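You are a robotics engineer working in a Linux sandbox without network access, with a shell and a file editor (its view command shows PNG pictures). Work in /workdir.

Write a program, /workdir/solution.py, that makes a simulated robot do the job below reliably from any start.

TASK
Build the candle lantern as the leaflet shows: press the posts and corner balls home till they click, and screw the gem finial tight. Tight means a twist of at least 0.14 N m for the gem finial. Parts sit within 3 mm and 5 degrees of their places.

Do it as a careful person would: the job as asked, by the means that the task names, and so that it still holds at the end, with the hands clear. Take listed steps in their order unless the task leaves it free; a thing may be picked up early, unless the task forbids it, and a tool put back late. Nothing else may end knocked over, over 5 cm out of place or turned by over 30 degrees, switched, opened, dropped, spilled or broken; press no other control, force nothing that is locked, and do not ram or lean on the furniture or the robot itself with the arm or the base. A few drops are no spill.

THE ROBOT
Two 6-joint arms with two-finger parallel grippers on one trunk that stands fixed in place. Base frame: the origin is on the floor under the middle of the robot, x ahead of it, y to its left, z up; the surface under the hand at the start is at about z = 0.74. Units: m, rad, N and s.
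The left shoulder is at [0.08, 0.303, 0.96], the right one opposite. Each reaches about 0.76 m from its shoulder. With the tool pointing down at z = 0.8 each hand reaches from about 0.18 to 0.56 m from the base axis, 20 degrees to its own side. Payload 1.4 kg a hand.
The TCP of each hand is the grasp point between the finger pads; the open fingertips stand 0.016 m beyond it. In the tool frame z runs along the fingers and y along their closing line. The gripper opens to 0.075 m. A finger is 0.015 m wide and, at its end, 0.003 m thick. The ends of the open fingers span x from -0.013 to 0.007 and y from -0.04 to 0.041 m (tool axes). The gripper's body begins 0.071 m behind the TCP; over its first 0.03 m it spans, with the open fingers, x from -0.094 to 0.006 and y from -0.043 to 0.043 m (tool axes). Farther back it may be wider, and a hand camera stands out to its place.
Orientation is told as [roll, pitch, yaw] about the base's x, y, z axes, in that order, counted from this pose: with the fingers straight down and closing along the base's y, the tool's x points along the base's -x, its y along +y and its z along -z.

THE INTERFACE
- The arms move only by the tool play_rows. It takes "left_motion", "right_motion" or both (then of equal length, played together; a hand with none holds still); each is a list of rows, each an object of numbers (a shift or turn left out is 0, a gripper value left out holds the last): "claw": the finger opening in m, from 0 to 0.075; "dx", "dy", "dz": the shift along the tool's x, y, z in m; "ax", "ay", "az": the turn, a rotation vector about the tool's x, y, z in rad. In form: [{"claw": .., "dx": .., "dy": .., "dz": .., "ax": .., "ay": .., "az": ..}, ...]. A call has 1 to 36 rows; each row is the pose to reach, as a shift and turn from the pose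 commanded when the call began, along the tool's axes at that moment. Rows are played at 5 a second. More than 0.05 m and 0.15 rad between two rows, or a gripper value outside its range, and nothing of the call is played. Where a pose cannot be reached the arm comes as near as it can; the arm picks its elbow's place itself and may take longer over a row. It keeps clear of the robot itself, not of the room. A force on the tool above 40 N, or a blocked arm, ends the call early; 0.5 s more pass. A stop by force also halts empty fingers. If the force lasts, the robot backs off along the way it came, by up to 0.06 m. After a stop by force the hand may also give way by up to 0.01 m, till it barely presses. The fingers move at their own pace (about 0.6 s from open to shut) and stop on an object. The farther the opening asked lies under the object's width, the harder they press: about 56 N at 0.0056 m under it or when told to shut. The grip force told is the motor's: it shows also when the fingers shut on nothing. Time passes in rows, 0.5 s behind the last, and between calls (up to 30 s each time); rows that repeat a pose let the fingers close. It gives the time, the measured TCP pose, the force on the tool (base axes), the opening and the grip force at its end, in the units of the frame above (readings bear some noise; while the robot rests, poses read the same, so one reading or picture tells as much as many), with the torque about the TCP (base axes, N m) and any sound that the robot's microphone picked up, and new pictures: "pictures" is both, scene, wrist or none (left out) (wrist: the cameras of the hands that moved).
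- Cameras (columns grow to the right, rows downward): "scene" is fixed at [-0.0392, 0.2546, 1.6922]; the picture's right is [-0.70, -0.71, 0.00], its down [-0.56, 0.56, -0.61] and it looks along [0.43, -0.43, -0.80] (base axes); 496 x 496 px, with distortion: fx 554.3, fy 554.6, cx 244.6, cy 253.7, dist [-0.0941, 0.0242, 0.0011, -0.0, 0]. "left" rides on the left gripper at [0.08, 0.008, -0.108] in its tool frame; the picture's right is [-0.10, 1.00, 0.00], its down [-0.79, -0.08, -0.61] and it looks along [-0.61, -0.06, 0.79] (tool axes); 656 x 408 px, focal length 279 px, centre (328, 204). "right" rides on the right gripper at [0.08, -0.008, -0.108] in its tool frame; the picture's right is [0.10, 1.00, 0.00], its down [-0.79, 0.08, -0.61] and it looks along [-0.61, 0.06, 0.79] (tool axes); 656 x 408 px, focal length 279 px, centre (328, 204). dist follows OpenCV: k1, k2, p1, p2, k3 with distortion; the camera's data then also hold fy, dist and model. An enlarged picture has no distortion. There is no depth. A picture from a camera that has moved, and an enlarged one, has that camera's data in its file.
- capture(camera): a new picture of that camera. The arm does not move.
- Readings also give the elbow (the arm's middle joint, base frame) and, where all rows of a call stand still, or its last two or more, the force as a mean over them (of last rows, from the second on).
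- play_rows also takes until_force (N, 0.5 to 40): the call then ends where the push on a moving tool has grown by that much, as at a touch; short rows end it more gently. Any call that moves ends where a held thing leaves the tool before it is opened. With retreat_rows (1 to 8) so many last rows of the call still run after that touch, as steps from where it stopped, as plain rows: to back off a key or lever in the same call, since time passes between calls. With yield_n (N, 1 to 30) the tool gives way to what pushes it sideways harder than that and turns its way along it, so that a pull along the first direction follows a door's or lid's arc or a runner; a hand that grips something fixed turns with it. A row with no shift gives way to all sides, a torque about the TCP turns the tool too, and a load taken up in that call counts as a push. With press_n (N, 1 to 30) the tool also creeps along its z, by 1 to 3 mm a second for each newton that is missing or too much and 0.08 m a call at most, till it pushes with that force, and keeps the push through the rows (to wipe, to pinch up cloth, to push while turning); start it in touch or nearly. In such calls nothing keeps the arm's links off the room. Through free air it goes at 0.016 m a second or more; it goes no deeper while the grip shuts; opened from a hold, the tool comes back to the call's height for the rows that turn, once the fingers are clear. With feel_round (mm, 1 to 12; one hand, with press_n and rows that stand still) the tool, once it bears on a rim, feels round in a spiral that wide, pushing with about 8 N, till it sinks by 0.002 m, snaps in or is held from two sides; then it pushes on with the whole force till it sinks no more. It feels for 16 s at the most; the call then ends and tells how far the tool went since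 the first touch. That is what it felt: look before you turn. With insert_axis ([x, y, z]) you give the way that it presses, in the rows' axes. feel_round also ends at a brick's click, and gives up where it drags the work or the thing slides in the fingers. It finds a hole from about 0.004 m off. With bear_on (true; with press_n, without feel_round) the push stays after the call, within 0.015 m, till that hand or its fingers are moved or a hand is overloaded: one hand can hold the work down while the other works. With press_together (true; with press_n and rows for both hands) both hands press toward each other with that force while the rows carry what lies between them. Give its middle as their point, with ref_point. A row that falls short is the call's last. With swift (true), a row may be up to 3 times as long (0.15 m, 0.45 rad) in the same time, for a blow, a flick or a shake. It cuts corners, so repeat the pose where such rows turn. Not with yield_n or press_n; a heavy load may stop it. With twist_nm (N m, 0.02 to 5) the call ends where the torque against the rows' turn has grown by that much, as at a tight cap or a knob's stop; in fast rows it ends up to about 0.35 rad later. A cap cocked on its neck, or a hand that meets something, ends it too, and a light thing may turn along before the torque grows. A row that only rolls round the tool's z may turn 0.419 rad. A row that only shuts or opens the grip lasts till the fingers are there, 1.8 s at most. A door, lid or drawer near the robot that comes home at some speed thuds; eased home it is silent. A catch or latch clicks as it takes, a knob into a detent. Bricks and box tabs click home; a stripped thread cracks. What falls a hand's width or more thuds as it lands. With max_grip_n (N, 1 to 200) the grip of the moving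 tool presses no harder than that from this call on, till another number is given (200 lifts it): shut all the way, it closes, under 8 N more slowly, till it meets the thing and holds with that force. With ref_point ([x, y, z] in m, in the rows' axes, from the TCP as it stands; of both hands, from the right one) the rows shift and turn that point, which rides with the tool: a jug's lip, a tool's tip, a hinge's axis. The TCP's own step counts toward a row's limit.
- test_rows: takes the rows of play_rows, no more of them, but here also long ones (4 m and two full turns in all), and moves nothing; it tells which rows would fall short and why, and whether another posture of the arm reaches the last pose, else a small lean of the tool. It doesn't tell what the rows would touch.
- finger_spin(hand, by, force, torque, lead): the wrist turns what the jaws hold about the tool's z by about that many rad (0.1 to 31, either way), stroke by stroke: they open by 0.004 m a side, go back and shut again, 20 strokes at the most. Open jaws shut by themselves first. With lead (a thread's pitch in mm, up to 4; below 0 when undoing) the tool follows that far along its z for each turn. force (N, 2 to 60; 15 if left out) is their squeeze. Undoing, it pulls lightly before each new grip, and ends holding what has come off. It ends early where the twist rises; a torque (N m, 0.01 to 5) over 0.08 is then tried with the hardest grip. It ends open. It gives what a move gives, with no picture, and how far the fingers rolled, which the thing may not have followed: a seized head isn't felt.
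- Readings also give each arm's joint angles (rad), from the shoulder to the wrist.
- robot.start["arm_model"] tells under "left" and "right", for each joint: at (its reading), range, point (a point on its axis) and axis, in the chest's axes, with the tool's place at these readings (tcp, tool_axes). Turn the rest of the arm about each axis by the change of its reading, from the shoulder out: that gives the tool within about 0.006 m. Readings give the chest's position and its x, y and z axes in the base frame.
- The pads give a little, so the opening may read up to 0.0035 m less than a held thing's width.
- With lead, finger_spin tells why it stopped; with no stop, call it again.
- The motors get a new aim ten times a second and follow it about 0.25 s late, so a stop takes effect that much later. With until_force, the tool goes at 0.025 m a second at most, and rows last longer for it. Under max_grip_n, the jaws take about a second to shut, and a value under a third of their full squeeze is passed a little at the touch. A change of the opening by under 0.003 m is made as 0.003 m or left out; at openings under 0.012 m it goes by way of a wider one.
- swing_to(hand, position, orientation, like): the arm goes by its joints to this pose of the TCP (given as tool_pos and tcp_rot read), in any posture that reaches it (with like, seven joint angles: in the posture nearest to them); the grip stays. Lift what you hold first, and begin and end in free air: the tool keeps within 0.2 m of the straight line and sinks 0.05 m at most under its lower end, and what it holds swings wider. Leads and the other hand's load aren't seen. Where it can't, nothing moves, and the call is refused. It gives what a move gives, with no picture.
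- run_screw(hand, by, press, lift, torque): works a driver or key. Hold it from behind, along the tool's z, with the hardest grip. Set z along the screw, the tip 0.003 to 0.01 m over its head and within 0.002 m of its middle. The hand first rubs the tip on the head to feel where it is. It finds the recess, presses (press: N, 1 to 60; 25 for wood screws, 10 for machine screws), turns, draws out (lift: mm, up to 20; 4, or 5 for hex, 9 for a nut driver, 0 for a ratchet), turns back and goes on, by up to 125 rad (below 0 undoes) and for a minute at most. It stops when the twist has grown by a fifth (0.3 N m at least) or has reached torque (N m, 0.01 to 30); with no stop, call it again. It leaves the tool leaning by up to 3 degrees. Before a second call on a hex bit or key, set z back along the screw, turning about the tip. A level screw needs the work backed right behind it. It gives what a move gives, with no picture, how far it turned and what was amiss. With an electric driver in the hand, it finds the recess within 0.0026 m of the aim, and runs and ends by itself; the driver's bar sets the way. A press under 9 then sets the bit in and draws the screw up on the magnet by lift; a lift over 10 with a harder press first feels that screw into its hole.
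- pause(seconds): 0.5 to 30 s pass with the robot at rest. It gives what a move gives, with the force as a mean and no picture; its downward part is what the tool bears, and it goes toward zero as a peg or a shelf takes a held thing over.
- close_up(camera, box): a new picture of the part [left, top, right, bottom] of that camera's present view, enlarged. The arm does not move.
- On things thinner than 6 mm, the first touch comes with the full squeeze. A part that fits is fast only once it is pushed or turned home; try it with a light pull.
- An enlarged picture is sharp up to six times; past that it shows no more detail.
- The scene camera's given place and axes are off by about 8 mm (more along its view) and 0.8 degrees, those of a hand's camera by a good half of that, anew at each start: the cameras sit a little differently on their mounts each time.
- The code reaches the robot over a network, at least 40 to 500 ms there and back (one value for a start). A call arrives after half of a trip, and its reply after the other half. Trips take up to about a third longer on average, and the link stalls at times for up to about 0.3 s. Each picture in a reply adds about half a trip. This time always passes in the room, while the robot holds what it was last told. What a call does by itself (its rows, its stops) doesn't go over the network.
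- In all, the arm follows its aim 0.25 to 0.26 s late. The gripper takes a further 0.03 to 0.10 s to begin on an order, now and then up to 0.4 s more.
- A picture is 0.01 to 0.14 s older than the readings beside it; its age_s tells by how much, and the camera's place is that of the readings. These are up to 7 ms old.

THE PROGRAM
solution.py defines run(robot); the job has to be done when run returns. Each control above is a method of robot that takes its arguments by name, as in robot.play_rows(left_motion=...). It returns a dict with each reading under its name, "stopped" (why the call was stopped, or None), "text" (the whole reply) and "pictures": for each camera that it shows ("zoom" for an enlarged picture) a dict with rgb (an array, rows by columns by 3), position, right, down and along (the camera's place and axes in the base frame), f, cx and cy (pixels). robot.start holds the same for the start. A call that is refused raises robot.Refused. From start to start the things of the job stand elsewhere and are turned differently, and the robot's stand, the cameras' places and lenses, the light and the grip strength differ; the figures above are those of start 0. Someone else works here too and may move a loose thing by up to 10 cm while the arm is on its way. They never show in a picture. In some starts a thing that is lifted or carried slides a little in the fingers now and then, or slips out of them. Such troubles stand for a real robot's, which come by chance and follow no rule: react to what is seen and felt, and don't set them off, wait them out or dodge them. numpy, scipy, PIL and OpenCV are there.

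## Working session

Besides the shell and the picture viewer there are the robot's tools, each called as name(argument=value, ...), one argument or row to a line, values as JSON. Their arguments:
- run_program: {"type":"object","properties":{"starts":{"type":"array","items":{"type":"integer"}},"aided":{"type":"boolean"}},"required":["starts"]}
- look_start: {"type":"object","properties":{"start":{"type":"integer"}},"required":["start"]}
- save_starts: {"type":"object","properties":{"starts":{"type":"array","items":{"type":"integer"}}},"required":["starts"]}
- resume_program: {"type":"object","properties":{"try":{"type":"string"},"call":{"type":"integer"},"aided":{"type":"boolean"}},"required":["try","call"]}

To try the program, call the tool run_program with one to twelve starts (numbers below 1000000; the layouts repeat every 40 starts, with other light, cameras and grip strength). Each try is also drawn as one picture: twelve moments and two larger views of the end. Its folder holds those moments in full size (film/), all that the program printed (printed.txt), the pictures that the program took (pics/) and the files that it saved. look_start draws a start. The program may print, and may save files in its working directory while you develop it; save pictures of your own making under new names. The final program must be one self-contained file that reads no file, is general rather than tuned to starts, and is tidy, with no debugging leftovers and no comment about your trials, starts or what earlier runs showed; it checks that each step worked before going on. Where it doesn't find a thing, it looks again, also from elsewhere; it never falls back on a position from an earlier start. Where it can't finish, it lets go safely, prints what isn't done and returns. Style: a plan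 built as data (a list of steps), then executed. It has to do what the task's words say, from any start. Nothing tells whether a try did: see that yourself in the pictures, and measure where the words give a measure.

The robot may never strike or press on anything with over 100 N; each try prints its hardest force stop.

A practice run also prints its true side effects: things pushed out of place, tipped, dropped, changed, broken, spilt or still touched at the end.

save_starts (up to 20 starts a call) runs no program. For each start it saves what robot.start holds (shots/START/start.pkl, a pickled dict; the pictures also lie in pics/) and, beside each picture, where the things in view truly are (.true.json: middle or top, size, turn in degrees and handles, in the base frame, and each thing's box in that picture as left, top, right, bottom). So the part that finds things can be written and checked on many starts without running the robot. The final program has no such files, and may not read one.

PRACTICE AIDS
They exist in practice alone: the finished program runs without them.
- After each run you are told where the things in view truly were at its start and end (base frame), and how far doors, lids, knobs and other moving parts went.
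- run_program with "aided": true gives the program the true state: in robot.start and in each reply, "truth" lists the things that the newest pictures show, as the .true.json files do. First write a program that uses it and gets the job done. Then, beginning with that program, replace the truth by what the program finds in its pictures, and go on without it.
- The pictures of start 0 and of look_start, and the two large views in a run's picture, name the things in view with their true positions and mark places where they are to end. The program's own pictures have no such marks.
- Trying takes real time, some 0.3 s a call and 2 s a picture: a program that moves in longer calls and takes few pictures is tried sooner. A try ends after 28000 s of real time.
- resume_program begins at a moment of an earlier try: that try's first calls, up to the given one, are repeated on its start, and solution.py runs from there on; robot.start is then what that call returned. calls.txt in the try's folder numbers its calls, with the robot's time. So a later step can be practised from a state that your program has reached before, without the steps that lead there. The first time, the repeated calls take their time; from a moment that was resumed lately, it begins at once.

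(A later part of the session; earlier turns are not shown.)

```bash
cd /workdir; cat src/k_skills.py
```

```text
# ---------------------------------------------------------------------------
# Handling the parts
# ---------------------------------------------------------------------------

class Fitting:
    """A part in a hand, the seat that it is to go into, and the bodies beside the seat that guide it."""

    def __init__(self, arm, mate, seat, guides=()):
        self.arm, self.part, self.mate, self.seat, self.guides = arm, arm.held, mate, seat, list(guides)
        self.viewers, self.watched = [arm], False

    def tool(self, height, aside=(0, 0)):
        """The tool pose that has the part so high over its seat."""
        return pose(np.r_[aside, height]) @ self.mate.pose() @ self.seat @ inv(self.part.T)

    def miss(self):
        """How far the part is from its seat, as shift and turn."""
        return gap(self.part.pose(), self.mate.pose() @ self.seat)

    def point(self):
        return self.part.T[:3, 3]

    def doubt(self):
        """The deviation of the sideways miss."""
        return math.sqrt(np.linalg.eigvalsh(self.arm.belief.relation(self.part, self.mate)[1][:2, :2])[-1])


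class Handler(Station):
    def steer(self, arm, goal, point=(0, 0, 0), within=(1, 1, 2), stride=8 * MM, hop=0):
        """Brings the tool to a pose in free air, till a point that rides with it is within so many mm of its place, and
        tells how far off it is. With a hop it comes from above, so that the joints need not reverse to go on down."""
        aim = goal
        for attempt in range(4):
            if arm.glide(aim, stride, [raised(aim, hop)] if hop else []):
                raise Trouble(f"the {arm.name} hand was stopped ({arm.reply['stopped']})")
            miss = moved(goal, point) - moved(arm.pose(), point)
            close = np.abs(miss) < np.array(within) * MM
            if close.all() or np.linalg.norm(miss) > (8 if attempt else 13) * MM:
                break
            aim = pose(-miss * np.where(close, 1, 0.15)) @ goal
        return miss

    def approach(self, arm, part, grasp, gape):
        """Comes up to a part with open fingers, looking on the way."""
        planned, far, axis = part.pose() @ grasp, standoff(part.kind, grasp), part.pose()[:3, 2]
        self.travel(arm, backed(far)(planned), min(part.kind.width + gape, WIDEST))
        if part.parent is self.rack:
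            self.look(arm, [self.rack])
        for distance in (far - 14 * MM, 0):
            seen = self.look(arm, [part], [arm])[part]
            shift = gap(part.pose() @ grasp, planned)
            if not seen and part.parent not in self.arms:
                arm.glide(backed(far)(planned))
                self.lose(part)
            if part.kind is BALL and np.linalg.norm(shift[3:]) > 5 * DEG and abs(axis @ part.pose()[:3, 2]) > 0.7:
                grasp = inv(part.pose()) @ pose(part.pose()[:3, 3], planned[:3, :3]) @ pose(-BALL.pad)
                shift = gap(part.pose() @ grasp, planned)
            if np.linalg.norm(shift[:3]) > 15 * MM or np.linalg.norm(shift[3:]) > 14 * DEG:
                arm.glide(backed(far)(planned))
                raise Trouble(f"the {part.name} lies otherwise than it seemed")
            within = (1.5, 1.5, 7) if distance else (0.8, 0.8, 1) if part.parent in self.arms else (1.2, 1.2, 1.5)
            miss = self.steer(arm, backed(distance)(part.pose() @ grasp), within=within)
        if np.linalg.norm(miss) > 5 * MM or miss @ planned[:3, 2] > max(2.5 * MM, FINGER[0, 0] * MM - part.kind.pad[2] - 4 * MM):
            arm.glide(backed(far)(planned))
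            raise Trouble(f"the fingers do not get round the {part.name}")
        return grasp

    def close(self, arm, part, grasp, askew=False):
        """Shuts the fingers on a part, which they centre and square up between them; lightly, if they come askew."""
        kind = part.kind
        widest = (part.parent.opening if part.parent in self.arms else kind.width) + (10 if askew else 1) * MM
        arm.grip(0, LIGHT_GRIP if askew else FULL_GRIP)
        if not kind.narrowest < arm.opening < widest:
            arm.grip(kind.width + GAPE)
            arm.glide(backed(standoff(kind, grasp))(arm.pose()))
            part.loosen(4 * part.play)
            raise Trouble(f"the fingers did not get hold of the {part.name}")
        pinch = grasp @ pose(kind.pad)
        step = gap(inv(arm.pose()) @ part.pose() @ pinch, pose(kind.pad)) * (1, 0, 1, kind is BALL, 1, kind is BALL)
        T = nudged(pose(kind.pad), step) @ inv(pinch)
        lever = carry(pose(kind.pad), T)
        cov, play = (lever @ spread(np.array(shifts) * MM, np.array(turns) * DEG) @ lever.T for shifts, turns in (
            ((1.2, 0.3, 1.2), (8, 8, 8) if kind is BALL else (1, 2.5, 1)), ((1.5, 0.2, 1.5), (0.7, 3, 0.7))))
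        part.put(arm, T, cov, play)
        arm.held = part

    def check_hold(self, arm, viewer=None):
        """Looks at what the hand holds: it may have slid in the fingers, or out of them."""
        part, viewer = arm.held, viewer or arm
        part.loosen(0.05 * part.play)
        if arm.opening < 0.75 * part.kind.narrowest:
            self.lose(part)
        if self.look(viewer, [part])[part] is False:
            part.loosen(16 * part.play)
            self.look(viewer, [part])

    def pick(self, arm, part, grasp, gape, slant):
        """A part that is taken askew swings into line with the fingers as it comes free."""
        kind = part.kind
        height = max(0.035, kind.entry + HOVER) if part.parent is self.plinth else 0.035
        grasp = kind.slanted(self.approach(arm, part, kind.slanted(grasp, slant), gape), -slant)
        self.close(arm, part, grasp, bool(slant))
        arm.glide(raised(arm.pose(), height), 6 * MM)
        if slant:
            arm.grip(None)
            part.loosen(part.play)
        self.check_hold(arm)

    def let_go(self, arm):
        """Opens the fingers and draws the hand back from the part, in a way that the arm can go."""
        part = arm.held
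        distance, arm.held = standoff(part.kind, inv(part.T)), None
        arm.grip(part.kind.width + SLACK)
        start = arm.pose()
        for way in (UP - start[:3, 2], UP, -start[:3, 2]):
            arm.glide(pose(unit(way) * distance) @ start, 8 * MM)
            if np.linalg.norm(gap(arm.pose(), start)[:3]) > 0.7 * distance:
                break

    def lower(self, fitting, height, aside, push=7):
        """Takes the part down to a height over its seat, or till it bears even a push; tells how high it then is."""
        arm = fitting.arm
        for _ in range(20):
            before = fitting.miss()[2]
            goal = max(height, before - np.clip(12 * arm.give(fitting.point()), 10 * MM, 24 * MM))
            arm.glide(fitting.tool(goal, aside), 5 * MM, touching=True)
            if goal == height or before - fitting.miss()[2] < 3 * MM:
                break
        if fitting.miss()[2] > height + 3 * MM:
            arm.press(push, fitting.point())
        log("DOWN", fitting.miss() / U)
        return fitting.miss()[2]

    def ways_down(self, arm, places):
        """Choices for setting the held part down at one of the (pose, further cost) pairs, turned in any way."""
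        room, part, choices = self.room(), arm.held, []
        for place, further in places:
            turned = np.array([swivelled(k * 15 * DEG, moved(place, part.kind.middle)) @ place
                               for k in range(1 if part.kind is PLINTH else 24)])
            costs = place_costs(room, arm, part.kind, turned, inv(part.T)[None])[:, 0] + further
            choices += [Choice(cost, arm, [raised(T, 0.03) @ inv(part.T), T @ inv(part.T)], T) for cost, T in zip(costs, turned)]
        return choices

    def put_down(self, arm, choices=None):
        """Sets the held part on free ground: unless told where, as it rests best if the hand allows, else as nearly so
        as the hand can come from above."""
        part, kind, room = arm.held, arm.held.kind, self.room()
        attitudes = [kind.rests[0], *(tool_pose((0, 0, 0), 0, tilt) @ part.T for tilt in (-0.7, 0, 0.7))]
        choices = choices or self.ways_down(arm, [(place, 15 * (2 - T[2, :3] @ attitudes[0][2, :3]) * (T is not attitudes[0]))
                                                  for T in attitudes for place in stands(room, [arm], self.front, kind, T)])
        choice = self.choose(choices)
        if not choice:
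            raise Trouble(f"there is no place to put the {part.name} down")
        self.travel(arm, choice.tools[0])
        self.check_hold(arm)
        fitting = Fitting(arm, self.belief, choice.details)
        self.steer(arm, fitting.tool(14 * MM), fitting.point(), (4, 4, 4))
        if abs(self.lower(fitting, -10 * MM, (0, 0), 0)) < 12 * MM:
            part.expect(self.belief, nudged(part.pose(), fitting.miss() * (0, 0, -1, 0, 0, 0)), [1, 1, 1.5 * MM, 1, 1, 1])
        there = pose(fitting.miss()[:3] * (1, 1, 0)) @ fitting.seat
        self.let_go(arm)
        part.put(self.belief, there, *((2 * ON_TABLE, ON_TABLE) if kind in FLAT else (spread(3 * MM, 4 * DEG), LOOSE)))
        return self.look(arm, [part])[part] or self.lose(part)

    def meet(self, giver, options, costs):
        """Brings the held part to where the other hand can come to one of the options, and tells which."""
        choice = self.choose(meetings(self.room(), giver, self.other(giver), options, costs, self.rng), 10)
        if not choice:
            raise Trouble(f"the hands cannot meet at the {giver.held.name}")
        self.travel(giver, choice.tools[0])
        self.check_hold(giver)
        return choice.details

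    def offers(self, giver, values):
        """The grasps in which the other hand could take the held part, and the cost of going on in that way."""
        part, kind = giver.held, giver.held.kind
        square = yawed(0 if kind.spins else math.atan2(*part.T[1, :2]))
        options = (inv(square) @ kind.turns[:, None] @ kind.grasps).reshape(-1, 4, 4)
        costs = np.tile(values + awkwardness(kind) + HAND_OVER, len(kind.turns))
        usable = costs < NEVER
        costs[usable] += crowding(kind, inv(part.T), options[usable])
        return options, costs

    def hand_over(self, giver, options, costs):
        """Passes the held part to the other hand."""
        taker, part, kind = self.other(giver), giver.held, giver.held.kind
        grasp = self.meet(giver, options, costs)
        grasp = self.approach(taker, part, grasp, GAPE)
        distance = standoff(kind, inv(part.T))
        self.close(taker, part, grasp)
        giver.held = None
        giver.grip(kind.width + GAPE)
        giver.glide(backed(distance)(giver.pose()), 8 * MM)
        self.look(giver, [part])
        self.check_hold(taker)

    def inspect(self, arm):
        """Shows the underside of the held part to the other hand's camera."""
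        viewer, part = self.other(arm), arm.held
        ways = itertools.product(np.arange(0, 2 * math.pi, 0.5), (0.45, 0.65))
        options = np.array([backed(0.04)(tool_pose((0, 0, 0), yaw, math.pi - tilt)) for yaw, tilt in ways])
        option = self.meet(arm, options, crowding(part.kind, inv(part.T), options))
        self.travel(viewer, part.pose() @ option, 30 * MM)
        self.look(viewer, [part])
        if unsure(part):
            if len(self.shunned) % 3 == 2:
                self.put_down(arm)
            raise Trouble(f"the hole of the {part.name} does not show")

    def routes(self, kind, seat, without, roundabout=True):
        """For each arm and grasp, the cost of getting a part into its seat from there; roundabout, also by way of the
        table or the other hand. Gives also the places on the table, each with the cost of going on from there."""
        room, places = self.room(without=without), []
        own = values = {arm: place_costs(room, arm, kind, seat @ kind.turns, kind.grasps).min(0) for arm in self.arms}
        if roundabout:
            for place in stands(room, self.arms, self.front, kind, np.eye(4)) if kind.stands and kind is not PLINTH else ():
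                places.append((place, REGRASP + min((pick_costs(room, arm, kind, place) + own[arm]).min() for arm in self.arms)))
            for arm, (place, further) in itertools.product(self.arms, places):
                own[arm] = np.minimum(own[arm], place_costs(room, arm, kind, place @ kind.turns, kind.grasps).min(0) + further)
            for _ in range(2):
                values = {arm: np.minimum(own[arm], (pair_costs(kind) + values[self.other(arm)]).min(1)) for arm in self.arms}
        return values, places

    def fetch(self, parts, seat):
        """Picks up the one of the parts that is easiest to bring into the seat."""
        kind = parts[0].kind
        for part in parts:
            self.settle(part)
        for roundabout, gapes, slants, leeway, most in (
                (False, [GAPE], kind.slants, 0, REGRASP + 6), (True, [GAPE], kind.slants, 0, 30),
                (True, [GAPE, SLACK], kind.slants, 0, NEVER), (True, [GAPE, SLACK], {*kind.slants, -10, 10}, 3 * MM, NEVER)):
            values, choices = self.routes(kind, seat, parts, roundabout)[0], []
            for part in parts:
                room, T = self.room(without=[part]), part.pose()
                room.leeway = leeway
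                for arm, gape, slant in itertools.product(self.arms, gapes, slants):
                    costs = pick_costs(room, arm, kind, T, gape, slant) + np.minimum(values[arm], 60) + 3 * (gape < GAPE)
                    for k, g in zip(*cheapest(costs, 150, most)):
                        grasp = kind.turns[k] @ kind.grasps[g]
                        tool = T @ kind.slanted(grasp, slant)
                        choices.append(Choice(costs[k, g], arm, [backed(standoff(kind, grasp))(tool), tool],
                                              (part, grasp, gape, slant)))
            choice = self.choose(choices)
            if choice:
                log("FETCH", choice.details[0].name, choice.arm.name, "cost %.1f" % choice.cost, "tilt %.0f" % (math.acos(-choice.tools[1][2, 2]) / DEG), choice.details[1][:3, 3] / MM, "slant", choice.details[3])
                return self.pick(choice.arm, *choice.details)
        self.lose(parts[0], "is where no hand can take it")

    def regrasp(self, arm, seat, direct):
        """Passes the held part on, or stands it on the table, if that costs less than going to the seat as it is held."""
        values, places = self.routes(arm.held.kind, seat, ())
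        options, costs = self.offers(arm, values[self.other(arm)])
        ways = self.ways_down(arm, places)
        down = min([way.cost for way in ways], default=NEVER)
        log("REGRASP direct %.1f down %.1f over %.1f" % (direct, down, costs.min()), arm.held.T[:3, 2])
        if direct <= min(down, costs.min(), NEVER - 1):
            return False
        if costs.min() < min(down, NEVER):
            self.hand_over(arm, options, costs)
        else:
            self.put_down(arm, ways if down < NEVER else None)
        return True
< truncated lines 265-268 >
...the lantern together
# ---------------------------------------------------------------------------

THREAD, PITCH = 6 * MM, 1 * MM      # of the stud that takes the finial
DOUBT = 1.0 * MM                    # beyond this, one camera does not tell well enough how a part stands to its seat
TWIST = 0.17                        # N m; tight is 0.14


class Builder(Handler):
    def __init__(self, robot):
        super().__init__(robot)
        self.seated, self.clicked, self.targets, self.bearing, self.resisted = {}, set(), [], 4.0, False

    def watch(self, fitting):
        """Has the free hand's camera look on from the side; tells whether it has newly come to do so."""
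        arm, part, entry = fitting.arm, fitting.part, fitting.part.kind.entry
        if fitting.watched:
            return False
        fitting.watched = True
        viewer = self.other(arm)
        points = np.vstack([moved(fitting.tool(height) @ part.T, skin(part.kind)[:8]) for height in (entry + 6 * MM, entry / 2)])
        rooms = [self.room(viewer, other_at=fitting.tool(height)) for height in (entry + HOVER, 0)]
        facing = part.pose()[:3, 1] if part.kind.deep else unit(arm.pose()[:3, 1] * (1, 1, 0))
        for T in lookouts(rooms, viewer, points, facing, (arm.shape, arm.pose()), self.rng):
            if viewer.reaches([T]):
                self.travel(viewer, T, None if viewer.opening < 20 * MM else 14 * MM)
                self.aim = arm.chain, arm.pose()
                if arm.reaches([fitting.tool(entry / 2), fitting.tool(-4 * MM)]):
                    fitting.viewers.append(viewer)
                    return True
        self.park(viewer)
        return False

    def survey(self, fitting):
        """Looks how the held part stands to its seat; tells whether the seat is still there."""
        mate, seen = fitting.mate, []
        self.check_hold(fitting.arm)
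        for viewer in fitting.viewers:
            seen.append(self.look(viewer, [mate], *([guide] for guide in fitting.guides))[mate])
            if viewer is not fitting.arm:
                self.check_hold(fitting.arm, viewer)
        return any(seen) or False not in seen

    def line_up(self, fitting, step, aside):
        """Brings the part just over its seat, by eye."""
        arm, within = fitting.arm, 0.7 * step.within / MM
        for attempt in range(4):
            there = self.survey(fitting)
            if not (there and fitting.doubt() < DOUBT) and self.watch(fitting):
                there = self.survey(fitting)
            if not there:
                arm.glide(raised(arm.pose(), 0.02))
                self.lose(fitting.mate.root())
            miss = fitting.miss() - np.r_[aside, step.kind.entry, 0, 0, 0]
            log("ALIGN", miss / U, "doubt %.2f" % (fitting.doubt() / MM))
            if fitting.doubt() > 2 * DOUBT:
                raise Trouble(f"no camera shows the seat for the {fitting.part.name}")
            if np.linalg.norm(miss[:2]) > 20 * MM:
                raise Trouble(f"the seat for the {fitting.part.name} has moved")
            if attempt and np.linalg.norm(miss[:2]) < step.within and np.linalg.norm(miss[3:]) < 1.2 * DEG:
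                return
            self.steer(arm, fitting.tool(step.kind.entry + 6 * MM, aside), fitting.point(), (within, within, 4), 5 * MM, 9 * MM)
        if np.linalg.norm(fitting.miss()[3:]) > 3 * DEG or np.linalg.norm(fitting.miss()[:2] - aside) > 3 * step.within:
            raise Trouble(f"the arm does not bring the {fitting.part.name} into line with its seat")

    def insert(self, fitting, step):
        """Takes the part into the mouth of its seat, trying a little aside where it stands on the rim."""
        entry = step.kind.entry
        for attempt in range(7):
            aside = turn(UP * 2.4 * attempt)[:2, 0] * min(max(attempt - 2, 0), 3) * 0.6 * MM
            if step.kind.deep or attempt == 2:
                self.watch(fitting)
            self.line_up(fitting, step, aside)
            if self.lower(fitting, max(entry - 9 * MM, -2 * MM), aside) < max(entry - 3.5 * MM, entry / 2):
                return
            self.survey(fitting)
            fitting.arm.glide(fitting.tool(entry + 12 * MM), 5 * MM)
        raise Trouble(f"the {fitting.part.name} does not go in")

    def set_in(self, fitting, step):
        """Takes the part all the way down, and presses it home if it is one that clicks."""
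        arm, kind = fitting.arm, step.kind
        for height in (0.6 * kind.entry, 0.2 * kind.entry, -2 * MM, -2 * MM) if kind.deep else (-2 * MM,):
            if fitting.miss()[2] > max(height, 0) + 2 * MM:
                if kind.deep:
                    self.survey(fitting)
                self.lower(fitting, height, fitting.miss()[:2] * (not kind.deep))
        for force in step.pushes:
            if not arm.clicked and fitting.miss()[2] < 6 * MM and force * arm.give(fitting.point()) < 0.06:
                arm.press(force, fitting.point())
                log("PUSHED", force, fitting.miss() / U, arm.clicked)
        self.survey(fitting)
        log("IN", fitting.miss() / U)
        if not arm.clicked and fitting.miss()[2] > (kind.entry / 4 if kind.deep else 4.8 * MM if step.pushes else 2.8 * MM):
            fitting.part.loosen(spread(0, 8 * DEG) if kind is BALL else fitting.part.play)
            raise Trouble(f"the {fitting.part.name} does not go home")
        if kind is FINIAL:
            arm.swivel(-FIRST_TURN, 0.1, self.bearing, fitting.point(), TWIST)
            fitting.seat = fitting.seat @ yawed(fitting.miss()[5])

    def release(self, fitting, fast):
        """Lets the part go and looks whether it sits in its seat, unless it is fast there."""
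        arm, part, mate = fitting.arm, fitting.part, fitting.mate
        self.let_go(arm)
        part.put(mate, fitting.seat, IN_SEAT if fast else spread(1.2 * MM, 1.5 * DEG), IN_SEAT)
        mate.root().loosen(0.1 * ON_TABLE)
        seen = [self.look(viewer, [mate], [part])[part] for viewer in fitting.viewers]
        log("SEATED", seen, fitting.miss() / U)
        if not any(seen) and not fast:
            self.lose(part)
        if not fast and (np.linalg.norm(fitting.miss()[:3]) > 4.5 * MM or tilt_of(inv(fitting.seat) @ part.T) > 7 * DEG):
            raise Trouble(f"the {part.name} does not sit in its seat")
        part.expect(mate, fitting.seat, [0.5 * MM] * 3 + [DEG, DEG, 1 if part.kind is FINIAL else DEG])

    def fit_in(self, step, mate, seat):
        """One move towards getting a part into a seat; tells whether it is in."""
        kind, there = step.kind, mate.pose() @ seat
        arm = self.holder()
        if not arm:
            loose = [body for body in self.located() if body.kind is kind and body not in self.seated.values()]
            self.fetch([body for body in loose if body.parent is mate] or loose, there)
            return False
        self.check_hold(arm)
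        costs = place_costs(self.room(), arm, kind, there @ kind.turns, inv(arm.held.T)[None])[:, 0]
        log("PLACE costs", np.sort(costs)[:3])
        if costs.min() > REGRASP + 3 and self.regrasp(arm, there, costs.min()):
            return False
        if kind is BALL and unsure(arm.held):
            self.inspect(arm)
            log("INSPECT", arm.held.T[:3, 2])
            return False
        guides = [body for body in self.located() if body.parent is mate and body.kind is step.guide
                  and np.linalg.norm((body.T - seat)[:2, 3]) < 0.08]
        fittings = [Fitting(arm, mate, seat @ T, guides) for T in kind.turns]
        choice = self.choose([Choice(cost, arm, [fitting.tool(kind.entry + HOVER), fitting.tool(0)], fitting)
                              for cost, fitting in zip(costs, fittings)])
        if not choice:
            self.regrasp(arm, there, NEVER)
            raise Trouble(f"the {fittings[0].part.name} cannot be brought to its seat as it was held")
        fitting = choice.details
        self.travel(arm, choice.tools[0])
        arm.clicked = False
        try:
            self.insert(fitting, step)
            self.set_in(fitting, step)
        except (Trouble, self.robot.Refused):
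            if not (arm.held and arm.clicked):
                arm.glide(raised(arm.pose(), max(0, choice.tools[0][2, 3] - arm.pose()[2, 3])), 6 * MM)
                raise
        if arm.clicked:
            self.clicked.add(fitting.part)
        self.release(fitting, fitting.part in self.clicked or kind.deep and fitting.miss()[2] < 5 * MM)
        self.seated[step.name] = fitting.part
        return True

    def press_home(self, step):
        """Presses with the fingertips on a part that sits in its seat, till it clicks."""
        part = self.seated[step.name]
        top = UP * part.kind.corners[:, 2].max()
        choice = self.choose([choice for arm in self.arms for choice in pokes(self.room(), arm, moved(part.pose(), top))])
        if not choice:
            raise Trouble(f"no hand can press on the {part.name}")
        arm, tool = choice.arm, pose(R=choice.tools[1][:3, :3]) @ pose(-FINGERTIP)
        self.travel(arm, choice.tools[0], TIPS)
        for height in (16 * MM, 5 * MM):
            if self.look(arm, [part.parent], [part])[part] is False:
                del self.seated[step.name]
                self.lose(part)
            self.steer(arm, pose(moved(part.pose(), top) + UP * height) @ tool, FINGERTIP, (0.8, 0.8, 4), 5 * MM, 9 * MM)
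        arm.clicked = False
        arm.glide(pose(moved(part.pose(), top) - UP * 3 * MM) @ tool, 4 * MM, touching=True)
        for force in step.pushes[1:]:
            if not arm.clicked:
                arm.press(force, FINGERTIP)
                log("POKED", force, (moved(arm.pose(), FINGERTIP) - moved(part.pose(), top)) / MM, arm.clicked)
        arm.glide(raised(arm.pose(), 0.03), 6 * MM)
        arm.grip(14 * MM)
        if not arm.clicked:
            del self.seated[step.name]
            raise Trouble(f"the {part.name} does not click")
        self.clicked.add(part)

    def assemble(self, step):
        """One move towards having a part in its seat, and clicked home if it is one that clicks."""
        if step.name not in self.seated:
            self.fit_in(step, self.bodies[step.mate], step.seat)
        elif step.pushes:
            self.press_home(step)
        return step.name in self.seated and (not step.pushes or self.seated[step.name] in self.clicked)

    def tighten(self, step):
        """One stroke on the finial; tells whether it is down on the roof and tight."""
        finial, roof = self.bodies["finial"], self.bodies[step.mate]
        if finial.parent is not roof:
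            self.seated = {name: part for name, part in self.seated.items() if part is not finial}
            self.fit_in(step, roof, raised(step.seat, THREAD))
            return False
        room = self.room(without=[finial])
        choice = self.choose([choice for arm in self.arms for choice in strokes(room, arm, finial)])
        if not choice:
            raise Trouble("no hand can turn the finial")
        grasp, angle = choice.details
        self.close(choice.arm, finial, self.approach(choice.arm, finial, grasp, GAPE))
        fitting = Fitting(choice.arm, roof, step.seat)
        tight = self.turn_down(fitting, angle)
        fitting.seat = raised(step.seat, np.clip(fitting.miss()[2], 0, THREAD)) @ yawed(fitting.miss()[5])
        self.release(fitting, True)
        return tight

    def turn_down(self, fitting, angle):
        """Turns the held finial. Near the end it goes in short pieces, and bears harder if the lantern goes along.
        It is tight when it is down, has met the twist, and meets it again as soon as it is turned on."""
        arm, roof = fitting.arm, fitting.mate
        while angle > 20 * DEG:
            free = (fitting.miss()[2] - 0.9 * MM) / PITCH * 2 * math.pi
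            piece, before = min(angle, max(free, 45 * DEG)), roof.pose()
            met, turned = arm.swivel(-piece, 0.12 if free > piece / 2 else 0.06, self.bearing, fitting.point(), TWIST)
            self.plinth.loosen(spread(0, (0, 0, 4 * DEG)))
            self.look(arm, [fitting.part], [roof])
            log("TURNED", met, turned / DEG, fitting.miss() / U, "roof %.1f" % (gap(roof.pose(), before)[5] / DEG), arm.clicked)
            angle += turned
            again, self.resisted = self.resisted, met
            if met and again and abs(turned) < 15 * DEG:
                return fitting.miss()[2] < 1.2 * MM
            if gap(roof.pose(), before)[5] < -6 * DEG:
                self.bearing = min(self.bearing + 6, 22)
        return False

    def work_place(self):
        """The place for the plinth at which upright hands reach over the whole lantern with most ease."""
        here = pose(self.plinth.pose()[:3, 3] * (1, 1, 0) + TABLE * UP, yawed(yaw_of(self.plinth.pose()))[:3, :3])
        moves = np.array([(0, 0, 0)] + list(itertools.product(np.arange(0.31, 0.46, 0.01) - here[0, 3],
                                                              np.arange(-0.1, 0.101, 0.01), np.arange(-2, 3) * 12 * DEG)))
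        places = np.array([nudged(here, np.r_[x, y, 0, 0, 0, yaw]) for x, y, yaw in moves])
        foot = np.array(list(itertools.product(*[np.linspace(-0.07, 0.07, 8)] * 2, (0,))))
        ground = self.room(without=[self.plinth]).heights(foot @ places[:, :3, :3].transpose(0, 2, 1) + places[:, None, :3, 3])
        overhang = self.front - (foot @ places[:, 0, :3].T + places[:, 0, 3]).min(0)
        taken = (ground[..., 4].max(1) > TABLE + MM) | (overhang > 0)
        costs = np.where(taken, NEVER, 5 + 25 * np.linalg.norm(moves * (1, 1, 0.1), axis=1))
        costs[0] = 0
        costs += 12 * (np.abs(places[:, 0, :2]).max(1) < math.cos(38 * DEG))
        for kind, seat in HIGH_SEATS:
            tools = places[:, None] @ raised(seat, kind.entry + HOVER) @ kind.turns @ tool_pose((0, 0, kind.top))
            source = next(body for body in self.located() if body.kind is kind).pose()[:3, 3]
            costs += np.min([np.minimum(0.012 / np.maximum(arm.chain.solve(tools)[1].max(1), 0.001) ** 2, 25)
                             + 3 * (np.linalg.norm((source - arm.chain.base)[:2]) > 0.47) for arm in self.arms], axis=0)
        log("WORK PLACE", moves[costs.argmin()], "cost %.1f, staying %.1f" % (costs.min(), costs[0]))
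        return places[costs.argmin()] if costs.argmin() else None

    def bring_near(self, step):
        """Moves the plinth only if the hands would not reach well over it where it stands. The side that then faces
        away from the robot is the lantern's back."""
        arm = self.holder()
        if arm:
            self.put_down(arm, self.ways_down(arm, self.targets))
        elif (target := self.work_place()) is not None:
            self.targets = [(target, 0), (self.plinth.pose(), 30)]
            self.fetch([self.plinth], target)
            return False
        self.plinth.T = max((self.plinth.T @ pose(R=R) for R in QUARTERS), key=lambda T: T[0, 0])
        return True
```

```bash
cd /workdir; cat src/h_room.py src/j_grasps.py src/l_plan.py
```

```text
# ---------------------------------------------------------------------------
# Clearance and paths
# ---------------------------------------------------------------------------

CELL = 2.5 * MM
GRID_CORNER, GRID_SIZE = np.array([-0.15, -0.95]), np.array([420, 760])
MARGINS = np.array([0, 1, 2, 4, 6, 8, 12, 18, 24])
STAND = Shape().solid(box_corners((-80, 152), (-442, 442), (806, 862)))     # the platform that bears the arms
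UNDER_STAND = Shape().solid(box_corners((-80, 120), (-410, 410), (740, 862)))
NEVER = 1e6


@functools.lru_cache(maxsize=None)
def hand_spheres(opening):
    """Spheres (x, y, z, radius) in the tool frame that cover the hand at an opening in whole mm."""
    spheres = []
    for z in (16, 13, 10, 7, 3, -3, -11, -20, -28, -35, -48):
        back, inner, outer = (np.interp(-z, -FINGER[:, 0], FINGER[:, k]) for k in (1, 2, 3))
        for x in np.linspace(back, 7, min(7, 2 + int((7 - back) / 12))):
            faces = (inner, outer) if x in (back, 7) else (outer,)
            spheres += [(x, side * (opening / 2 + y), z, 0) for side in (1, -1) for y in faces]
    half = max(46, opening / 2 + 24) - 14
    spheres += [(x, y, -68, 18) for x in np.linspace(-82, -8, 4) for y in np.linspace(-half, half, 4)]
    spheres += [(-52, 0, -100, 40), (-44, 0, -135, 34), (-44, 0, -170, 36), (-44, 0, -200, 36)]
    spheres += [(0, 0, -130, 10), (25, 0, -125, 10), (50, 0, -120, 10), (84, 0, -112, 24)]
    return np.array(spheres) * MM


@functools.lru_cache(maxsize=None)
def skin(kind):
    """Points on a part's outside."""
    corners = kind.corners[ConvexHull(kind.corners).vertices]
    points = np.array([a + (b - a) * k / 6 for a, b in itertools.combinations(corners, 2) for k in range(1, 6)])
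    points = points[np.abs(kind.shape.distance(points)) < MM]
    return np.vstack([corners, points[np.unique(np.round(points / (16 * MM)), axis=0, return_index=True)[1]]])


class Room:
    """Height maps of the given (shape, pose) pairs on the table, widened by each of the margins. other is the
    second arm, whose limbs count as nearer by the factor wariness; shunned are (chain, tool pose) pairs that have not
    worked; leeway is added to every clearance."""

    def __init__(self, things, other=None, shunned=()):
        self.other, self.shunned, self.leeway, self.wariness = other, shunned, 0, 2.4
        heights = np.full(GRID_SIZE, TABLE, np.float32)
        for shape, T in things + [(UNDER_STAND, np.eye(4))]:
            for planes, corners in zip(shape.solids, shape.corners):
                self.paint(heights, planes @ inv(T), moved(T, corners))
        maps = [heights]
        for grow in np.diff(MARGINS):
            maps.append(cv2.dilate(maps[-1], cv2.getStructuringElement(cv2.MORPH_ELLIPSE, (2 * grow + 1,) * 2)))
        self.maps = np.stack(maps, -1).reshape(-1, len(maps))

    @staticmethod
    def paint(heights, planes, corners):
        low, high = (np.clip((bound[:2] - GRID_CORNER) / CELL + pad, 0, GRID_SIZE).astype(int)
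                     for bound, pad in ((corners.min(0), -1), (corners.max(0), 3)))
        cells = np.stack(np.mgrid[low[0]:high[0], low[1]:high[1]], -1) * CELL + GRID_CORNER
        rise = np.where(np.abs(planes[:, 2]) < 1e-4, 1e-4, planes[:, 2])
        bounds = -(cells @ planes[:, :2].T + planes[:, 3] - 0.4 * CELL * np.linalg.norm(planes[:, :2], axis=1)) / rise
        top = np.where(rise > 0, bounds, corners[:, 2].max()).min(-1)
        bottom = np.where(rise < 0, bounds, corners[:, 2].min()).max(-1)
        patch = heights[low[0]:high[0], low[1]:high[1]]
        patch[:] = np.maximum(patch, np.where(top >= bottom, top, 0))

    def heights(self, points):
        cells = np.clip(np.rint((points[..., :2] - GRID_CORNER) / CELL), 0, GRID_SIZE - 1).astype(np.int32)
        return self.maps[cells[..., 0] * GRID_SIZE[1] + cells[..., 1]]

    def clearance(self, chain, q, spheres):
        """The least distance of the arm, with these spheres in its tool frame, to anything, at each posture."""
        joints, _, T = chain.frames(q)
        limbs = joints[:, 3:4] + (joints[:, 2:3] - joints[:, 3:4]) * np.array([0, 0.2, 0.4, 0.6])[:, None]
        points = np.concatenate([spheres[:, :3] @ T[:, :3, :3].transpose(0, 2, 1) + T[:, None, :3, 3], limbs], 1)
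        radii = np.r_[spheres[:, 3], [38 * MM] * 4]
        free = np.minimum(points[..., 2:].astype(np.float32) - self.heights(points), (MARGINS + 0.4) * CELL).max(-1)
        low, high = STAND.corners[0][[0, -1]]
        near = points[..., 0] < high[0] + 0.08
        free[near] = np.minimum(free[near], np.linalg.norm(points[near] - points[near].clip(low, high), axis=1) - 11 * MM)
        bulky, upper = np.flatnonzero(spheres[:, 3]), unit(joints[:, 2:3] - joints[:, 1:2])
        out = points[:, bulky] - joints[:, 1:2]
        aside = out - upper * np.clip((out * upper).sum(-1, keepdims=True), 0, chain.upper)
        free[:, bulky] = np.min([free[:, bulky], np.linalg.norm(aside, axis=-1) - 42 * MM,
                                 np.linalg.norm(points[:, bulky] - chain.base, axis=-1) - 60 * MM], axis=0)
        free -= radii
        if self.other:
            shape, place, limbs = self.other
            near = np.linalg.norm(T[:, :3, 3] - place[:3, 3], axis=1) < 0.55
            there = points[near].reshape(-1, 3)
            to_hand, to_limbs = (apart.reshape(-1, len(radii)) - radii for apart in (
                shape.distance(moved(inv(place), there)), np.linalg.norm(there[:, None] - limbs, axis=-1).min(1) - 42 * MM))
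            free[near] = np.min([free[near], to_hand, to_limbs / self.wariness], axis=0)
        return free.min(1) + self.leeway

    def costs(self, chain, tools, spheres, lifts=(), least=0.3 * MM):
        """How awkward each tool pose is, if it must also be reached when shifted by each of the lifts."""
        shape, tools = tools.shape[:-2], tools.reshape(-1, 4, 4)
        q, room = chain.solve(tools)
        for lift in lifts:
            room = np.minimum(room, chain.solve(lift(tools))[1] + 0.035)
        costs = np.full(len(tools), NEVER)
        reached = np.flatnonzero((room > 0.07) & (tools[:, 2, 3] - 0.12 * tools[:, 2, 2] > TABLE + 0.05))
        for batch in np.array_split(reached, 1 + len(reached) // 500):
            if len(batch):
                free = self.clearance(chain, q[batch], spheres)
                costs[batch] = np.where(free > least, 4 * MM / (np.abs(free) + MM) + 0.02 / room[batch] ** 2
                                        + 0.1 * q[batch, 4] ** 2, NEVER)
        return (costs + sum(3 * likeness(tools, T) for owner, T in self.shunned if owner is chain)).reshape(shape)

    def blind(self, eyes, targets):
        """Whether something stands in the view from each eye to its target."""
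        points = eyes[..., None, :] + (targets - eyes)[..., None, :] * np.linspace(0.1, 0.7, 10)[:, None]
        return (self.heights(points)[..., 1] > points[..., 2]).any(-1)

    def risk(self, chain, a, b, spheres, ends):
        """What it costs that the joint motion from a to b comes near things. The ends of the whole way are given as
        (tool position, clearance): close to them, less is asked."""
        q = np.linspace(a, b, 3 + int(np.abs(b - a).max() / 0.025))
        at, free = chain.tool(q)[:, :3, 3], self.clearance(chain, q, spheres)
        wanted, needed = (np.minimum(most, np.min([there + slope * np.linalg.norm(at - end, axis=1) for end, there in ends],
                                                  axis=0) - 1.5 * MM) for slope, most in ((0.2, 19 * MM), (0.01, 6 * MM)))
        return NEVER if (free < needed).any() else 200 * max(0, (wanted - free).max())

    def path(self, chain, start, goal, spheres, rng):
        """Postures that lead from start to goal, found on a small road map whose edges are checked on demand."""
        nodes = np.array([start, goal])
        tools = chain.tool(nodes)
        ends = list(zip(tools[:, :3, 3], self.clearance(chain, nodes, spheres)))
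        if not self.risk(chain, start, goal, spheres, ends):
            return [goal]
        for T, q in zip(tools, nodes):
            inward = unit((chain.base - T[:3, 3]) * [1, 1, 0])
            above = [raised(T, h) for h in (0.02, 0.04, 0.07, 0.1, 0.14, 0.18, 0.23)]
            above += [backed(d)(T) for d in (0.015, 0.04, 0.08)]
            above += [nudged(T, np.r_[UP * rng.uniform(0.02, 0.3) + inward * rng.uniform(-0.07, 0.15) + rng.normal(0, 0.025, 3),
                                      np.cross(UP, inward) * rng.uniform(0, 0.5)]) for _ in range(24)]
            above += [nudged(backed(0.03)(T), rng.normal(0, [0.035] * 3 + [0.1] * 3)) for _ in range(8)]
            postures, room = chain.solve(np.array(above))
            nodes = np.vstack([nodes, postures[room > 0.03], [[q[0], 0.1, 1.3, 1.1, 0, 0], [q[0], 0.1, 1.4, 1.3, 0, q[5]]]])
        nodes = np.vstack([nodes[:2], nodes[2:][self.clearance(chain, nodes[2:], spheres) > 0]])
        at = chain.tool(nodes)[:, :3, 3]
        lengths = np.linalg.norm(at[:, None] - at, axis=-1) + 0.15 * np.linalg.norm(nodes[:, None] - nodes, axis=-1) + 0.04
        checked = np.eye(len(nodes), dtype=bool)
        while True:
            usable = lengths if checked.sum() < len(nodes) + 400 else np.where(checked, lengths, NEVER)
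            distance, before = dijkstra(usable, indices=0, return_predecessors=True)
            if distance[1] > NEVER / 2:
                return None
            route = [1]
            while route[0]:
                route.insert(0, before[route[0]])
            edge = next((edge for edge in zip(route, route[1:]) if not checked[edge]), None)
            if edge is None:
                return list(nodes[route[1:]])
            lengths[edge] += self.risk(chain, *nodes[list(edge)], spheres, ends)
            checked[edge] = True


# ---------------------------------------------------------------------------
# Choosing grasps
# ---------------------------------------------------------------------------

GAPE = 13 * MM          # the fingers open this much wider than a part to take it
SLACK = 7 * MM          # and this much to let it go
HOVER = 18 * MM         # a part is brought this high over the mouth of its seat
HAND_OVER = 6.0         # what passing a part to the other hand costs
REGRASP = 4.0           # what standing it on the table to take it anew costs
FIRST_TURN = 40 * DEG
TIPS = 6 * MM           # the opening at which the fingertips press on a part
FINGERTIP = np.array([-0.5, 0, 15.7]) * MM


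def standoff(kind, grasp):
    """How far back from a grasp the fingers are well clear of the part."""
    return float(np.clip(FINGER[0, 0] * MM - moved(inv(grasp), kind.corners)[:, 2].min() + 18 * MM, 35 * MM, 70 * MM))


def cheapest(costs, count, limit):
    """The indices, axis by axis, of at most so many of the least costs under the limit."""
    return np.unravel_index(np.argsort(costs, axis=None)[:min(count, (costs < limit).sum())], costs.shape)


def steepness(tools):
    return (np.arccos(np.clip(-tools[..., 2, 2], -1, 1)) / 0.65) ** 2


def spheres_at(opening):
    return hand_spheres(round(min(opening, WIDEST) / MM))


def jaws(kind, gape):
    """Spheres for the hand, both while it holds a part and when it is opened by the gape."""
    shut = spheres_at(kind.width - MM)
    return np.vstack([spheres_at(kind.width + gape), shut[shut[:, 2] > 0]])


@functools.lru_cache(maxsize=None)
def awkwardness(kind, slant=0):
    """The cost of each grasp by itself: only the fingers' pads may touch the part."""
    opening = round((kind.width + SLACK) / MM) + 3 * bool(slant)
    spheres = hand_spheres(opening)
    free = [min((kind.shape.distance(moved(grasp, spheres[:, :3])) - spheres[:, 3]).min(),
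                hand_hull(opening).distance(moved(inv(grasp), skin(kind))).min())
            for grasp in kind.slanted(kind.grasps, slant)]
    return np.where(np.array(free) > 0.3 * MM, kind.awkward + bool(slant) + (slant / 8) ** 2, NEVER)


def crowding(kind, grasp, others):
    """The cost of a second hand at each of the other grasps while one holds the part; either may open and back off."""
    hull, facing = hand_hull(round(kind.width / MM - 1)), inv(grasp) @ others
    free = np.where(facing[:, 2, 2] < 0.4, 1.0, 0.0)
    for gape, back in ((-MM, 0), (GAPE, 0), (GAPE / 2, 0), (GAPE, 10 * MM)):
        spheres = (spheres_at(kind.width + gape) - (0, 0, back, 0)).astype(np.float32)
        for ways in (facing, np.linalg.inv(facing)):
            clear = free > MM
            points = spheres[:, :3] @ ways[clear, :3, :3].transpose(0, 2, 1) + ways[clear, None, :3, 3]
            apart = hull.distance(points.reshape(-1, 3)).reshape(-1, len(spheres)) - spheres[:, 3]
            free[clear] = np.minimum(free[clear], apart.min(1))
    return np.where(free > MM, 14 * MM / (np.abs(free) + 0.5 * MM), NEVER)


@functools.lru_cache(maxsize=None)
def pair_costs(kind):
    """For each two grasps, the cost of passing the part from the first to the second."""
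    usable = np.flatnonzero(awkwardness(kind) < NEVER)
    turns = kind.turns[::max(1, len(kind.turns) // 4)]
    costs = np.full((len(kind.grasps),) * 2, NEVER)
    for first in usable:
        seconds = usable[usable >= first]
        costs[first, seconds] = costs[seconds, first] = crowding(
            kind, kind.grasps[first], (turns[:, None] @ kind.grasps[seconds]).reshape(-1, 4, 4)).reshape(len(turns), -1).min(0)
    return costs + awkwardness(kind) + HAND_OVER


def pick_costs(room, arm, kind, place, gape=GAPE, slant=0):
    """By turn and grasp, in a room without the part."""
    tools = place @ kind.turns[:, None] @ kind.slanted(kind.grasps, slant)
    blind = room.blind((backed(0.03)(tools) @ arm.camera.T)[..., :3, 3], tools[..., :3, 3])
    costs = room.costs(arm.chain, tools, jaws(kind, gape), [backed(0.05), lifted(0.035)])
    return costs + steepness(tools) + awkwardness(kind, slant) + 4 * blind


def place_costs(room, arm, kind, seats, grasps):
    """By seat and grasp; the finial must also be turned a little at once, to take the thread."""
    tools = raised(seats, kind.drop)[:, None] @ grasps
    lifts = [lifted(kind.entry + HOVER), backed(0.035)]
    if kind is FINIAL:
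        lifts.append(lambda T: swivelled(-FIRST_TURN, seats[0, :3, 3]) @ T)
    blind = room.blind((lifts[0](tools) @ arm.camera.T)[..., :3, 3], raised(seats, kind.entry)[:, None, :3, 3])
    return room.costs(arm.chain, tools, jaws(kind, SLACK), lifts) + steepness(tools) + 2 * blind


def stands(room, arms, front, kind, attitude):
    """A few poses on level, free ground, within easy reach, for a part that is turned like attitude."""
    T = pose(R=attitude[:3, :3]) @ pose(-kind.middle)
    points = moved(T, kind.corners)
    radius = np.linalg.norm(points[:, :2], axis=1).max()
    disc = np.array([turn(UP * 2.4 * k) @ X * radius * math.sqrt(k / 80) for k in range(81)])
    spots = TABLE_SPOTS[TABLE_SPOTS[:, 0] > max(front + radius + 0.03, 0.24)] * (1, 1, 0)
    ground = room.heights(spots[:, None] + disc)
    spots[:, 2] = ground[:, 0, 0] - points[:, 2].min()
    level = (ground[..., 4].max(1) - ground[..., 0].min(1) < MM) & (ground[:, 0, 0] < TABLE + MAT + MM)
    costs = sum(((np.linalg.norm((spots - arm.chain.base)[:, :2], axis=1) - 0.32) / 0.12) ** 2 for arm in arms)
    costs, found = costs + 30 * (ground[..., -1].max(1) - ground[:, 0, 0]) + NEVER * ~level, []
    while len(found) < 4 and costs.min() < NEVER:
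        found.append(pose(spots[costs.argmin()]) @ T)
        costs += NEVER * (np.linalg.norm(spots - spots[costs.argmin()], axis=1) < 0.07)
    return found


def pokes(room, arm, top):
    """Choices for pressing down on a point with the tips of the empty fingers."""
    ways = itertools.product(np.arange(24) * 15 * DEG, np.arange(-3, 4) * 10 * DEG)
    tools = np.array([tool_pose(top, yaw, tilt) @ pose(-FINGERTIP) for yaw, tilt in ways])
    costs = room.costs(arm.chain, raised(tools, 5 * MM), spheres_at(TIPS), [lifted(0.03)]) + 3 * steepness(tools)
    return [Choice(cost, arm, [raised(T, 0.03), T], None) for cost, T in zip(costs, tools)]


def strokes(room, arm, part):
    """Choices of a grasp from which a part can be turned clockwise, and of how far."""
    kind, notch = part.kind, 15 * DEG
    grasps = np.array([yawed(-k * notch) for k in range(24)])[:, None] @ kind.grasps
    tools = part.pose() @ grasps
    costs = room.costs(arm.chain, tools, jaws(kind, GAPE), [backed(0.04)]) + steepness(tools) + awkwardness(kind)
    found = []
    for first, grasp in itertools.product(range(0, 24, 24 // kind.spins), range(len(kind.grasps))):
        way = np.roll(costs[:, grasp], -first)[:17]
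        for count in range(2, np.argmax(np.r_[way, NEVER] >= NEVER)):
            poses = np.roll(tools[:, grasp], -first, axis=0)[:count + 1]
            found.append(Choice(way[:count + 1].mean() - 0.4 * count, arm, poses, (grasps[first, grasp], count * notch)))
    return found


def meetings(room, giver, taker, options, costs, rng):
    """Choices of a place in the air where the taker can come to one of the options."""
    part, count = giver.held, 8000
    places = np.tile(np.eye(4), (count, 1, 1))
    places[:, :3, :3] = Rotation.random(count, rng).as_matrix()
    places[:, :3, 3] = rng.uniform((0.24, -0.14, 0.93), (0.44, 0.14, 1.1), (count, 3))
    tools = places @ pose(-part.kind.pad)
    keep = (giver.chain.solve(tools)[1] > 0.15) & (tools[:, 2, 2] < 0.3)
    places, best = tools[keep] @ part.T, np.argsort(costs)[:40]
    best = best[costs[best] < NEVER]
    reached = np.minimum(*(taker.chain.solve(way(places[:, None] @ options[best]))[1] for way in (backed(0), backed(0.045))))
    rough = np.where(reached > 0.12, costs[best] + 0.012 / np.maximum(reached, 0.1) ** 2 + 4 * places[:, 2:3, 3], NEVER)
    where, which = cheapest(rough, 400, NEVER)
    total = (costs[best[which]] + room.costs(giver.chain, places[where] @ inv(part.T), giver.spheres(), least=15 * MM)
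             + room.costs(taker.chain, places[where] @ options[best[which]], spheres_at(part.kind.width + GAPE),
                          [backed(0.045)], 15 * MM))
    return [Choice(cost, giver, [places[at] @ inv(part.T)], options[best[k]]) for cost, at, k in zip(total, where, which)]


def lookouts(rooms, arm, points, facing, screen, rng):
    """Tool poses from which the arm's camera sees the points, if it can along facing and past the screen (shape,
    pose), the best first."""
    count, camera, middle = 6000, arm.camera, points.mean(0)
    spots = camera.lens.rays(rng.uniform((90, 70), (570, 320), (count, 2))) * rng.uniform(0.19, 0.36, (count, 1))
    tools = np.tile(np.eye(4), (count, 1, 1))
    angles = rng.uniform((-0.9, -1.7, -3.2), (0.9, 1.7, 3.2), (count, 3))
    tools[:, :3, :3] = Rotation.from_euler("xyz", angles).as_matrix() @ FINGERS_DOWN
    tools[:, :3, 3] = middle - np.einsum("nij,nj->ni", tools[:, :3, :3], moved(camera.T, spots))
    tools = tools[(arm.chain.solve(tools)[1] > 0.15) & (np.minimum(tools, tools @ camera.T)[:, 0, 3] > 0.14)]
    eyes = (tools @ camera.T)[:, :3, 3]
    costs = (12 * (1 - camera.covers(tools, points).mean(1)) + 6 * (1 - np.abs(unit(eyes - middle) @ facing))
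             + 8 * np.linalg.norm(eyes - middle, axis=1) + 6 * rooms[0].blind(eyes, middle))
    best = np.argsort(costs)[:150]
    costs = costs[best] + sum(room.costs(arm.chain, tools[best], spheres_at(14 * MM), least=19 * MM) for room in rooms) / 2
    shape, place = screen
    costs += [6 * shape.hides(moved(inv(place), eye), moved(inv(place), points)).mean() for eye in eyes[best]]
    log("LOOKOUTS", len(tools), np.sort(costs)[:4])
    return [tools[best[k]] for k in np.argsort(costs)[:6] if costs[k] < 14]


# ---------------------------------------------------------------------------
# The plan
# ---------------------------------------------------------------------------

Step = collections.namedtuple("Step", "name skill kind mate seat within pushes guide", defaults=(None, None, None, MM, (), None))


def seat_at(x, y, z, quarter=0):
    return pose(np.array([x, y, z]) * MM, QUARTERS[quarter])


FAR_TO_NEAR = {"far left": (1, 1), "far right": (1, -1), "near left": (-1, 1), "near right": (-1, -1)}
PLAN = [
    Step("arms calibrated", Builder.calibrate),
    Step("plinth within reach", Builder.bring_near),
    Step("cup in the ring", Builder.assemble, CUP, "plinth", seat_at(0, 0, 20)),
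    Step("candle in the cup", Builder.assemble, CANDLE, "cup", seat_at(0, 0, 4)),
    *(Step(f"{corner} post", Builder.assemble, POST, "plinth", seat_at(50 * x, 50 * y, 20), pushes=(18, 26, 32))
      for corner, (x, y) in FAR_TO_NEAR.items()),
    Step("mirror pane at the back", Builder.assemble, MIRROR, "plinth", seat_at(50, 0, 20, 1), guide=POST),
    Step("left lattice pane", Builder.assemble, PANE, "plinth", seat_at(0, 50, 20), guide=POST),
    Step("right lattice pane", Builder.assemble, PANE, "plinth", seat_at(0, -50, 20), guide=POST),
    Step("front lattice pane", Builder.assemble, PANE, "plinth", seat_at(-50, 0, 20, 1), guide=POST),
    Step("top frame", Builder.assemble, FRAME, "plinth", seat_at(0, 0, 120), guide=POST),
    *(Step(f"{corner} ball", Builder.assemble, BALL, "frame", seat_at(53 * x, 53 * y, 22.3), pushes=(12, 20, 28))
      for corner, (x, y) in FAR_TO_NEAR.items()),
    Step("roof", Builder.assemble, ROOF, "frame", seat_at(0, 0, 14.3)),
    Step("gem finial on its stud", Builder.assemble, FINIAL, "roof", raised(seat_at(0, 0, 37.5), THREAD), 0.7 * MM),
    Step("gem finial screwed tight", Builder.tighten, FINIAL, "roof", seat_at(0, 0, 37.5), 0.7 * MM),
]
HIGH_SEATS = [(step.kind, step.seat) for step in PLAN if step.kind in (MIRROR, PANE)] + [(FINIAL, seat_at(0, 0, 178))]
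MOVES, SETBACKS = 70, 12    # the most that one step may take


def carry_out(builder, step):
    """Works on a step until it reports that it is done; after a setback it looks again and goes on from there."""
    setbacks, builder.shunned = [], []
    for _ in range(MOVES):
        missing = builder.missing()
        try:
            builder.search(missing)
            if step.skill(builder, step):
                return
        except (Trouble, builder.robot.Refused) as trouble:
            log("TROUBLE", step.name, ":", trouble)
            setbacks += [str(trouble)] * (4 if builder.missing() and missing else 1)
            builder.shunned += [builder.aim] if builder.aim else []
            if len(setbacks) >= SETBACKS:
                break
    raise Trouble(setbacks[-1] if setbacks else "it does not come to an end")


def withdraw(builder):
    """Puts down what the hands hold and takes them away from the work."""
    for arm in builder.arms * 2:
        try:
            if arm.held:
                builder.put_down(arm)
            builder.park(arm)
        except (Trouble, builder.robot.Refused) as trouble:
            print(f"While clearing the {arm.name} hand: {trouble}.")


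def run(robot):
    builder = Builder(robot)
    left = list(PLAN)
    try:
        while left:
            carry_out(builder, left[0])
            left.pop(0)
    except Trouble as trouble:
        print(f"Stopped at '{left[0].name}': {trouble}.")
    withdraw(builder)
    print("Not done: " + "; ".join(step.name for step in left) + "." if left else "The lantern is built.")
```

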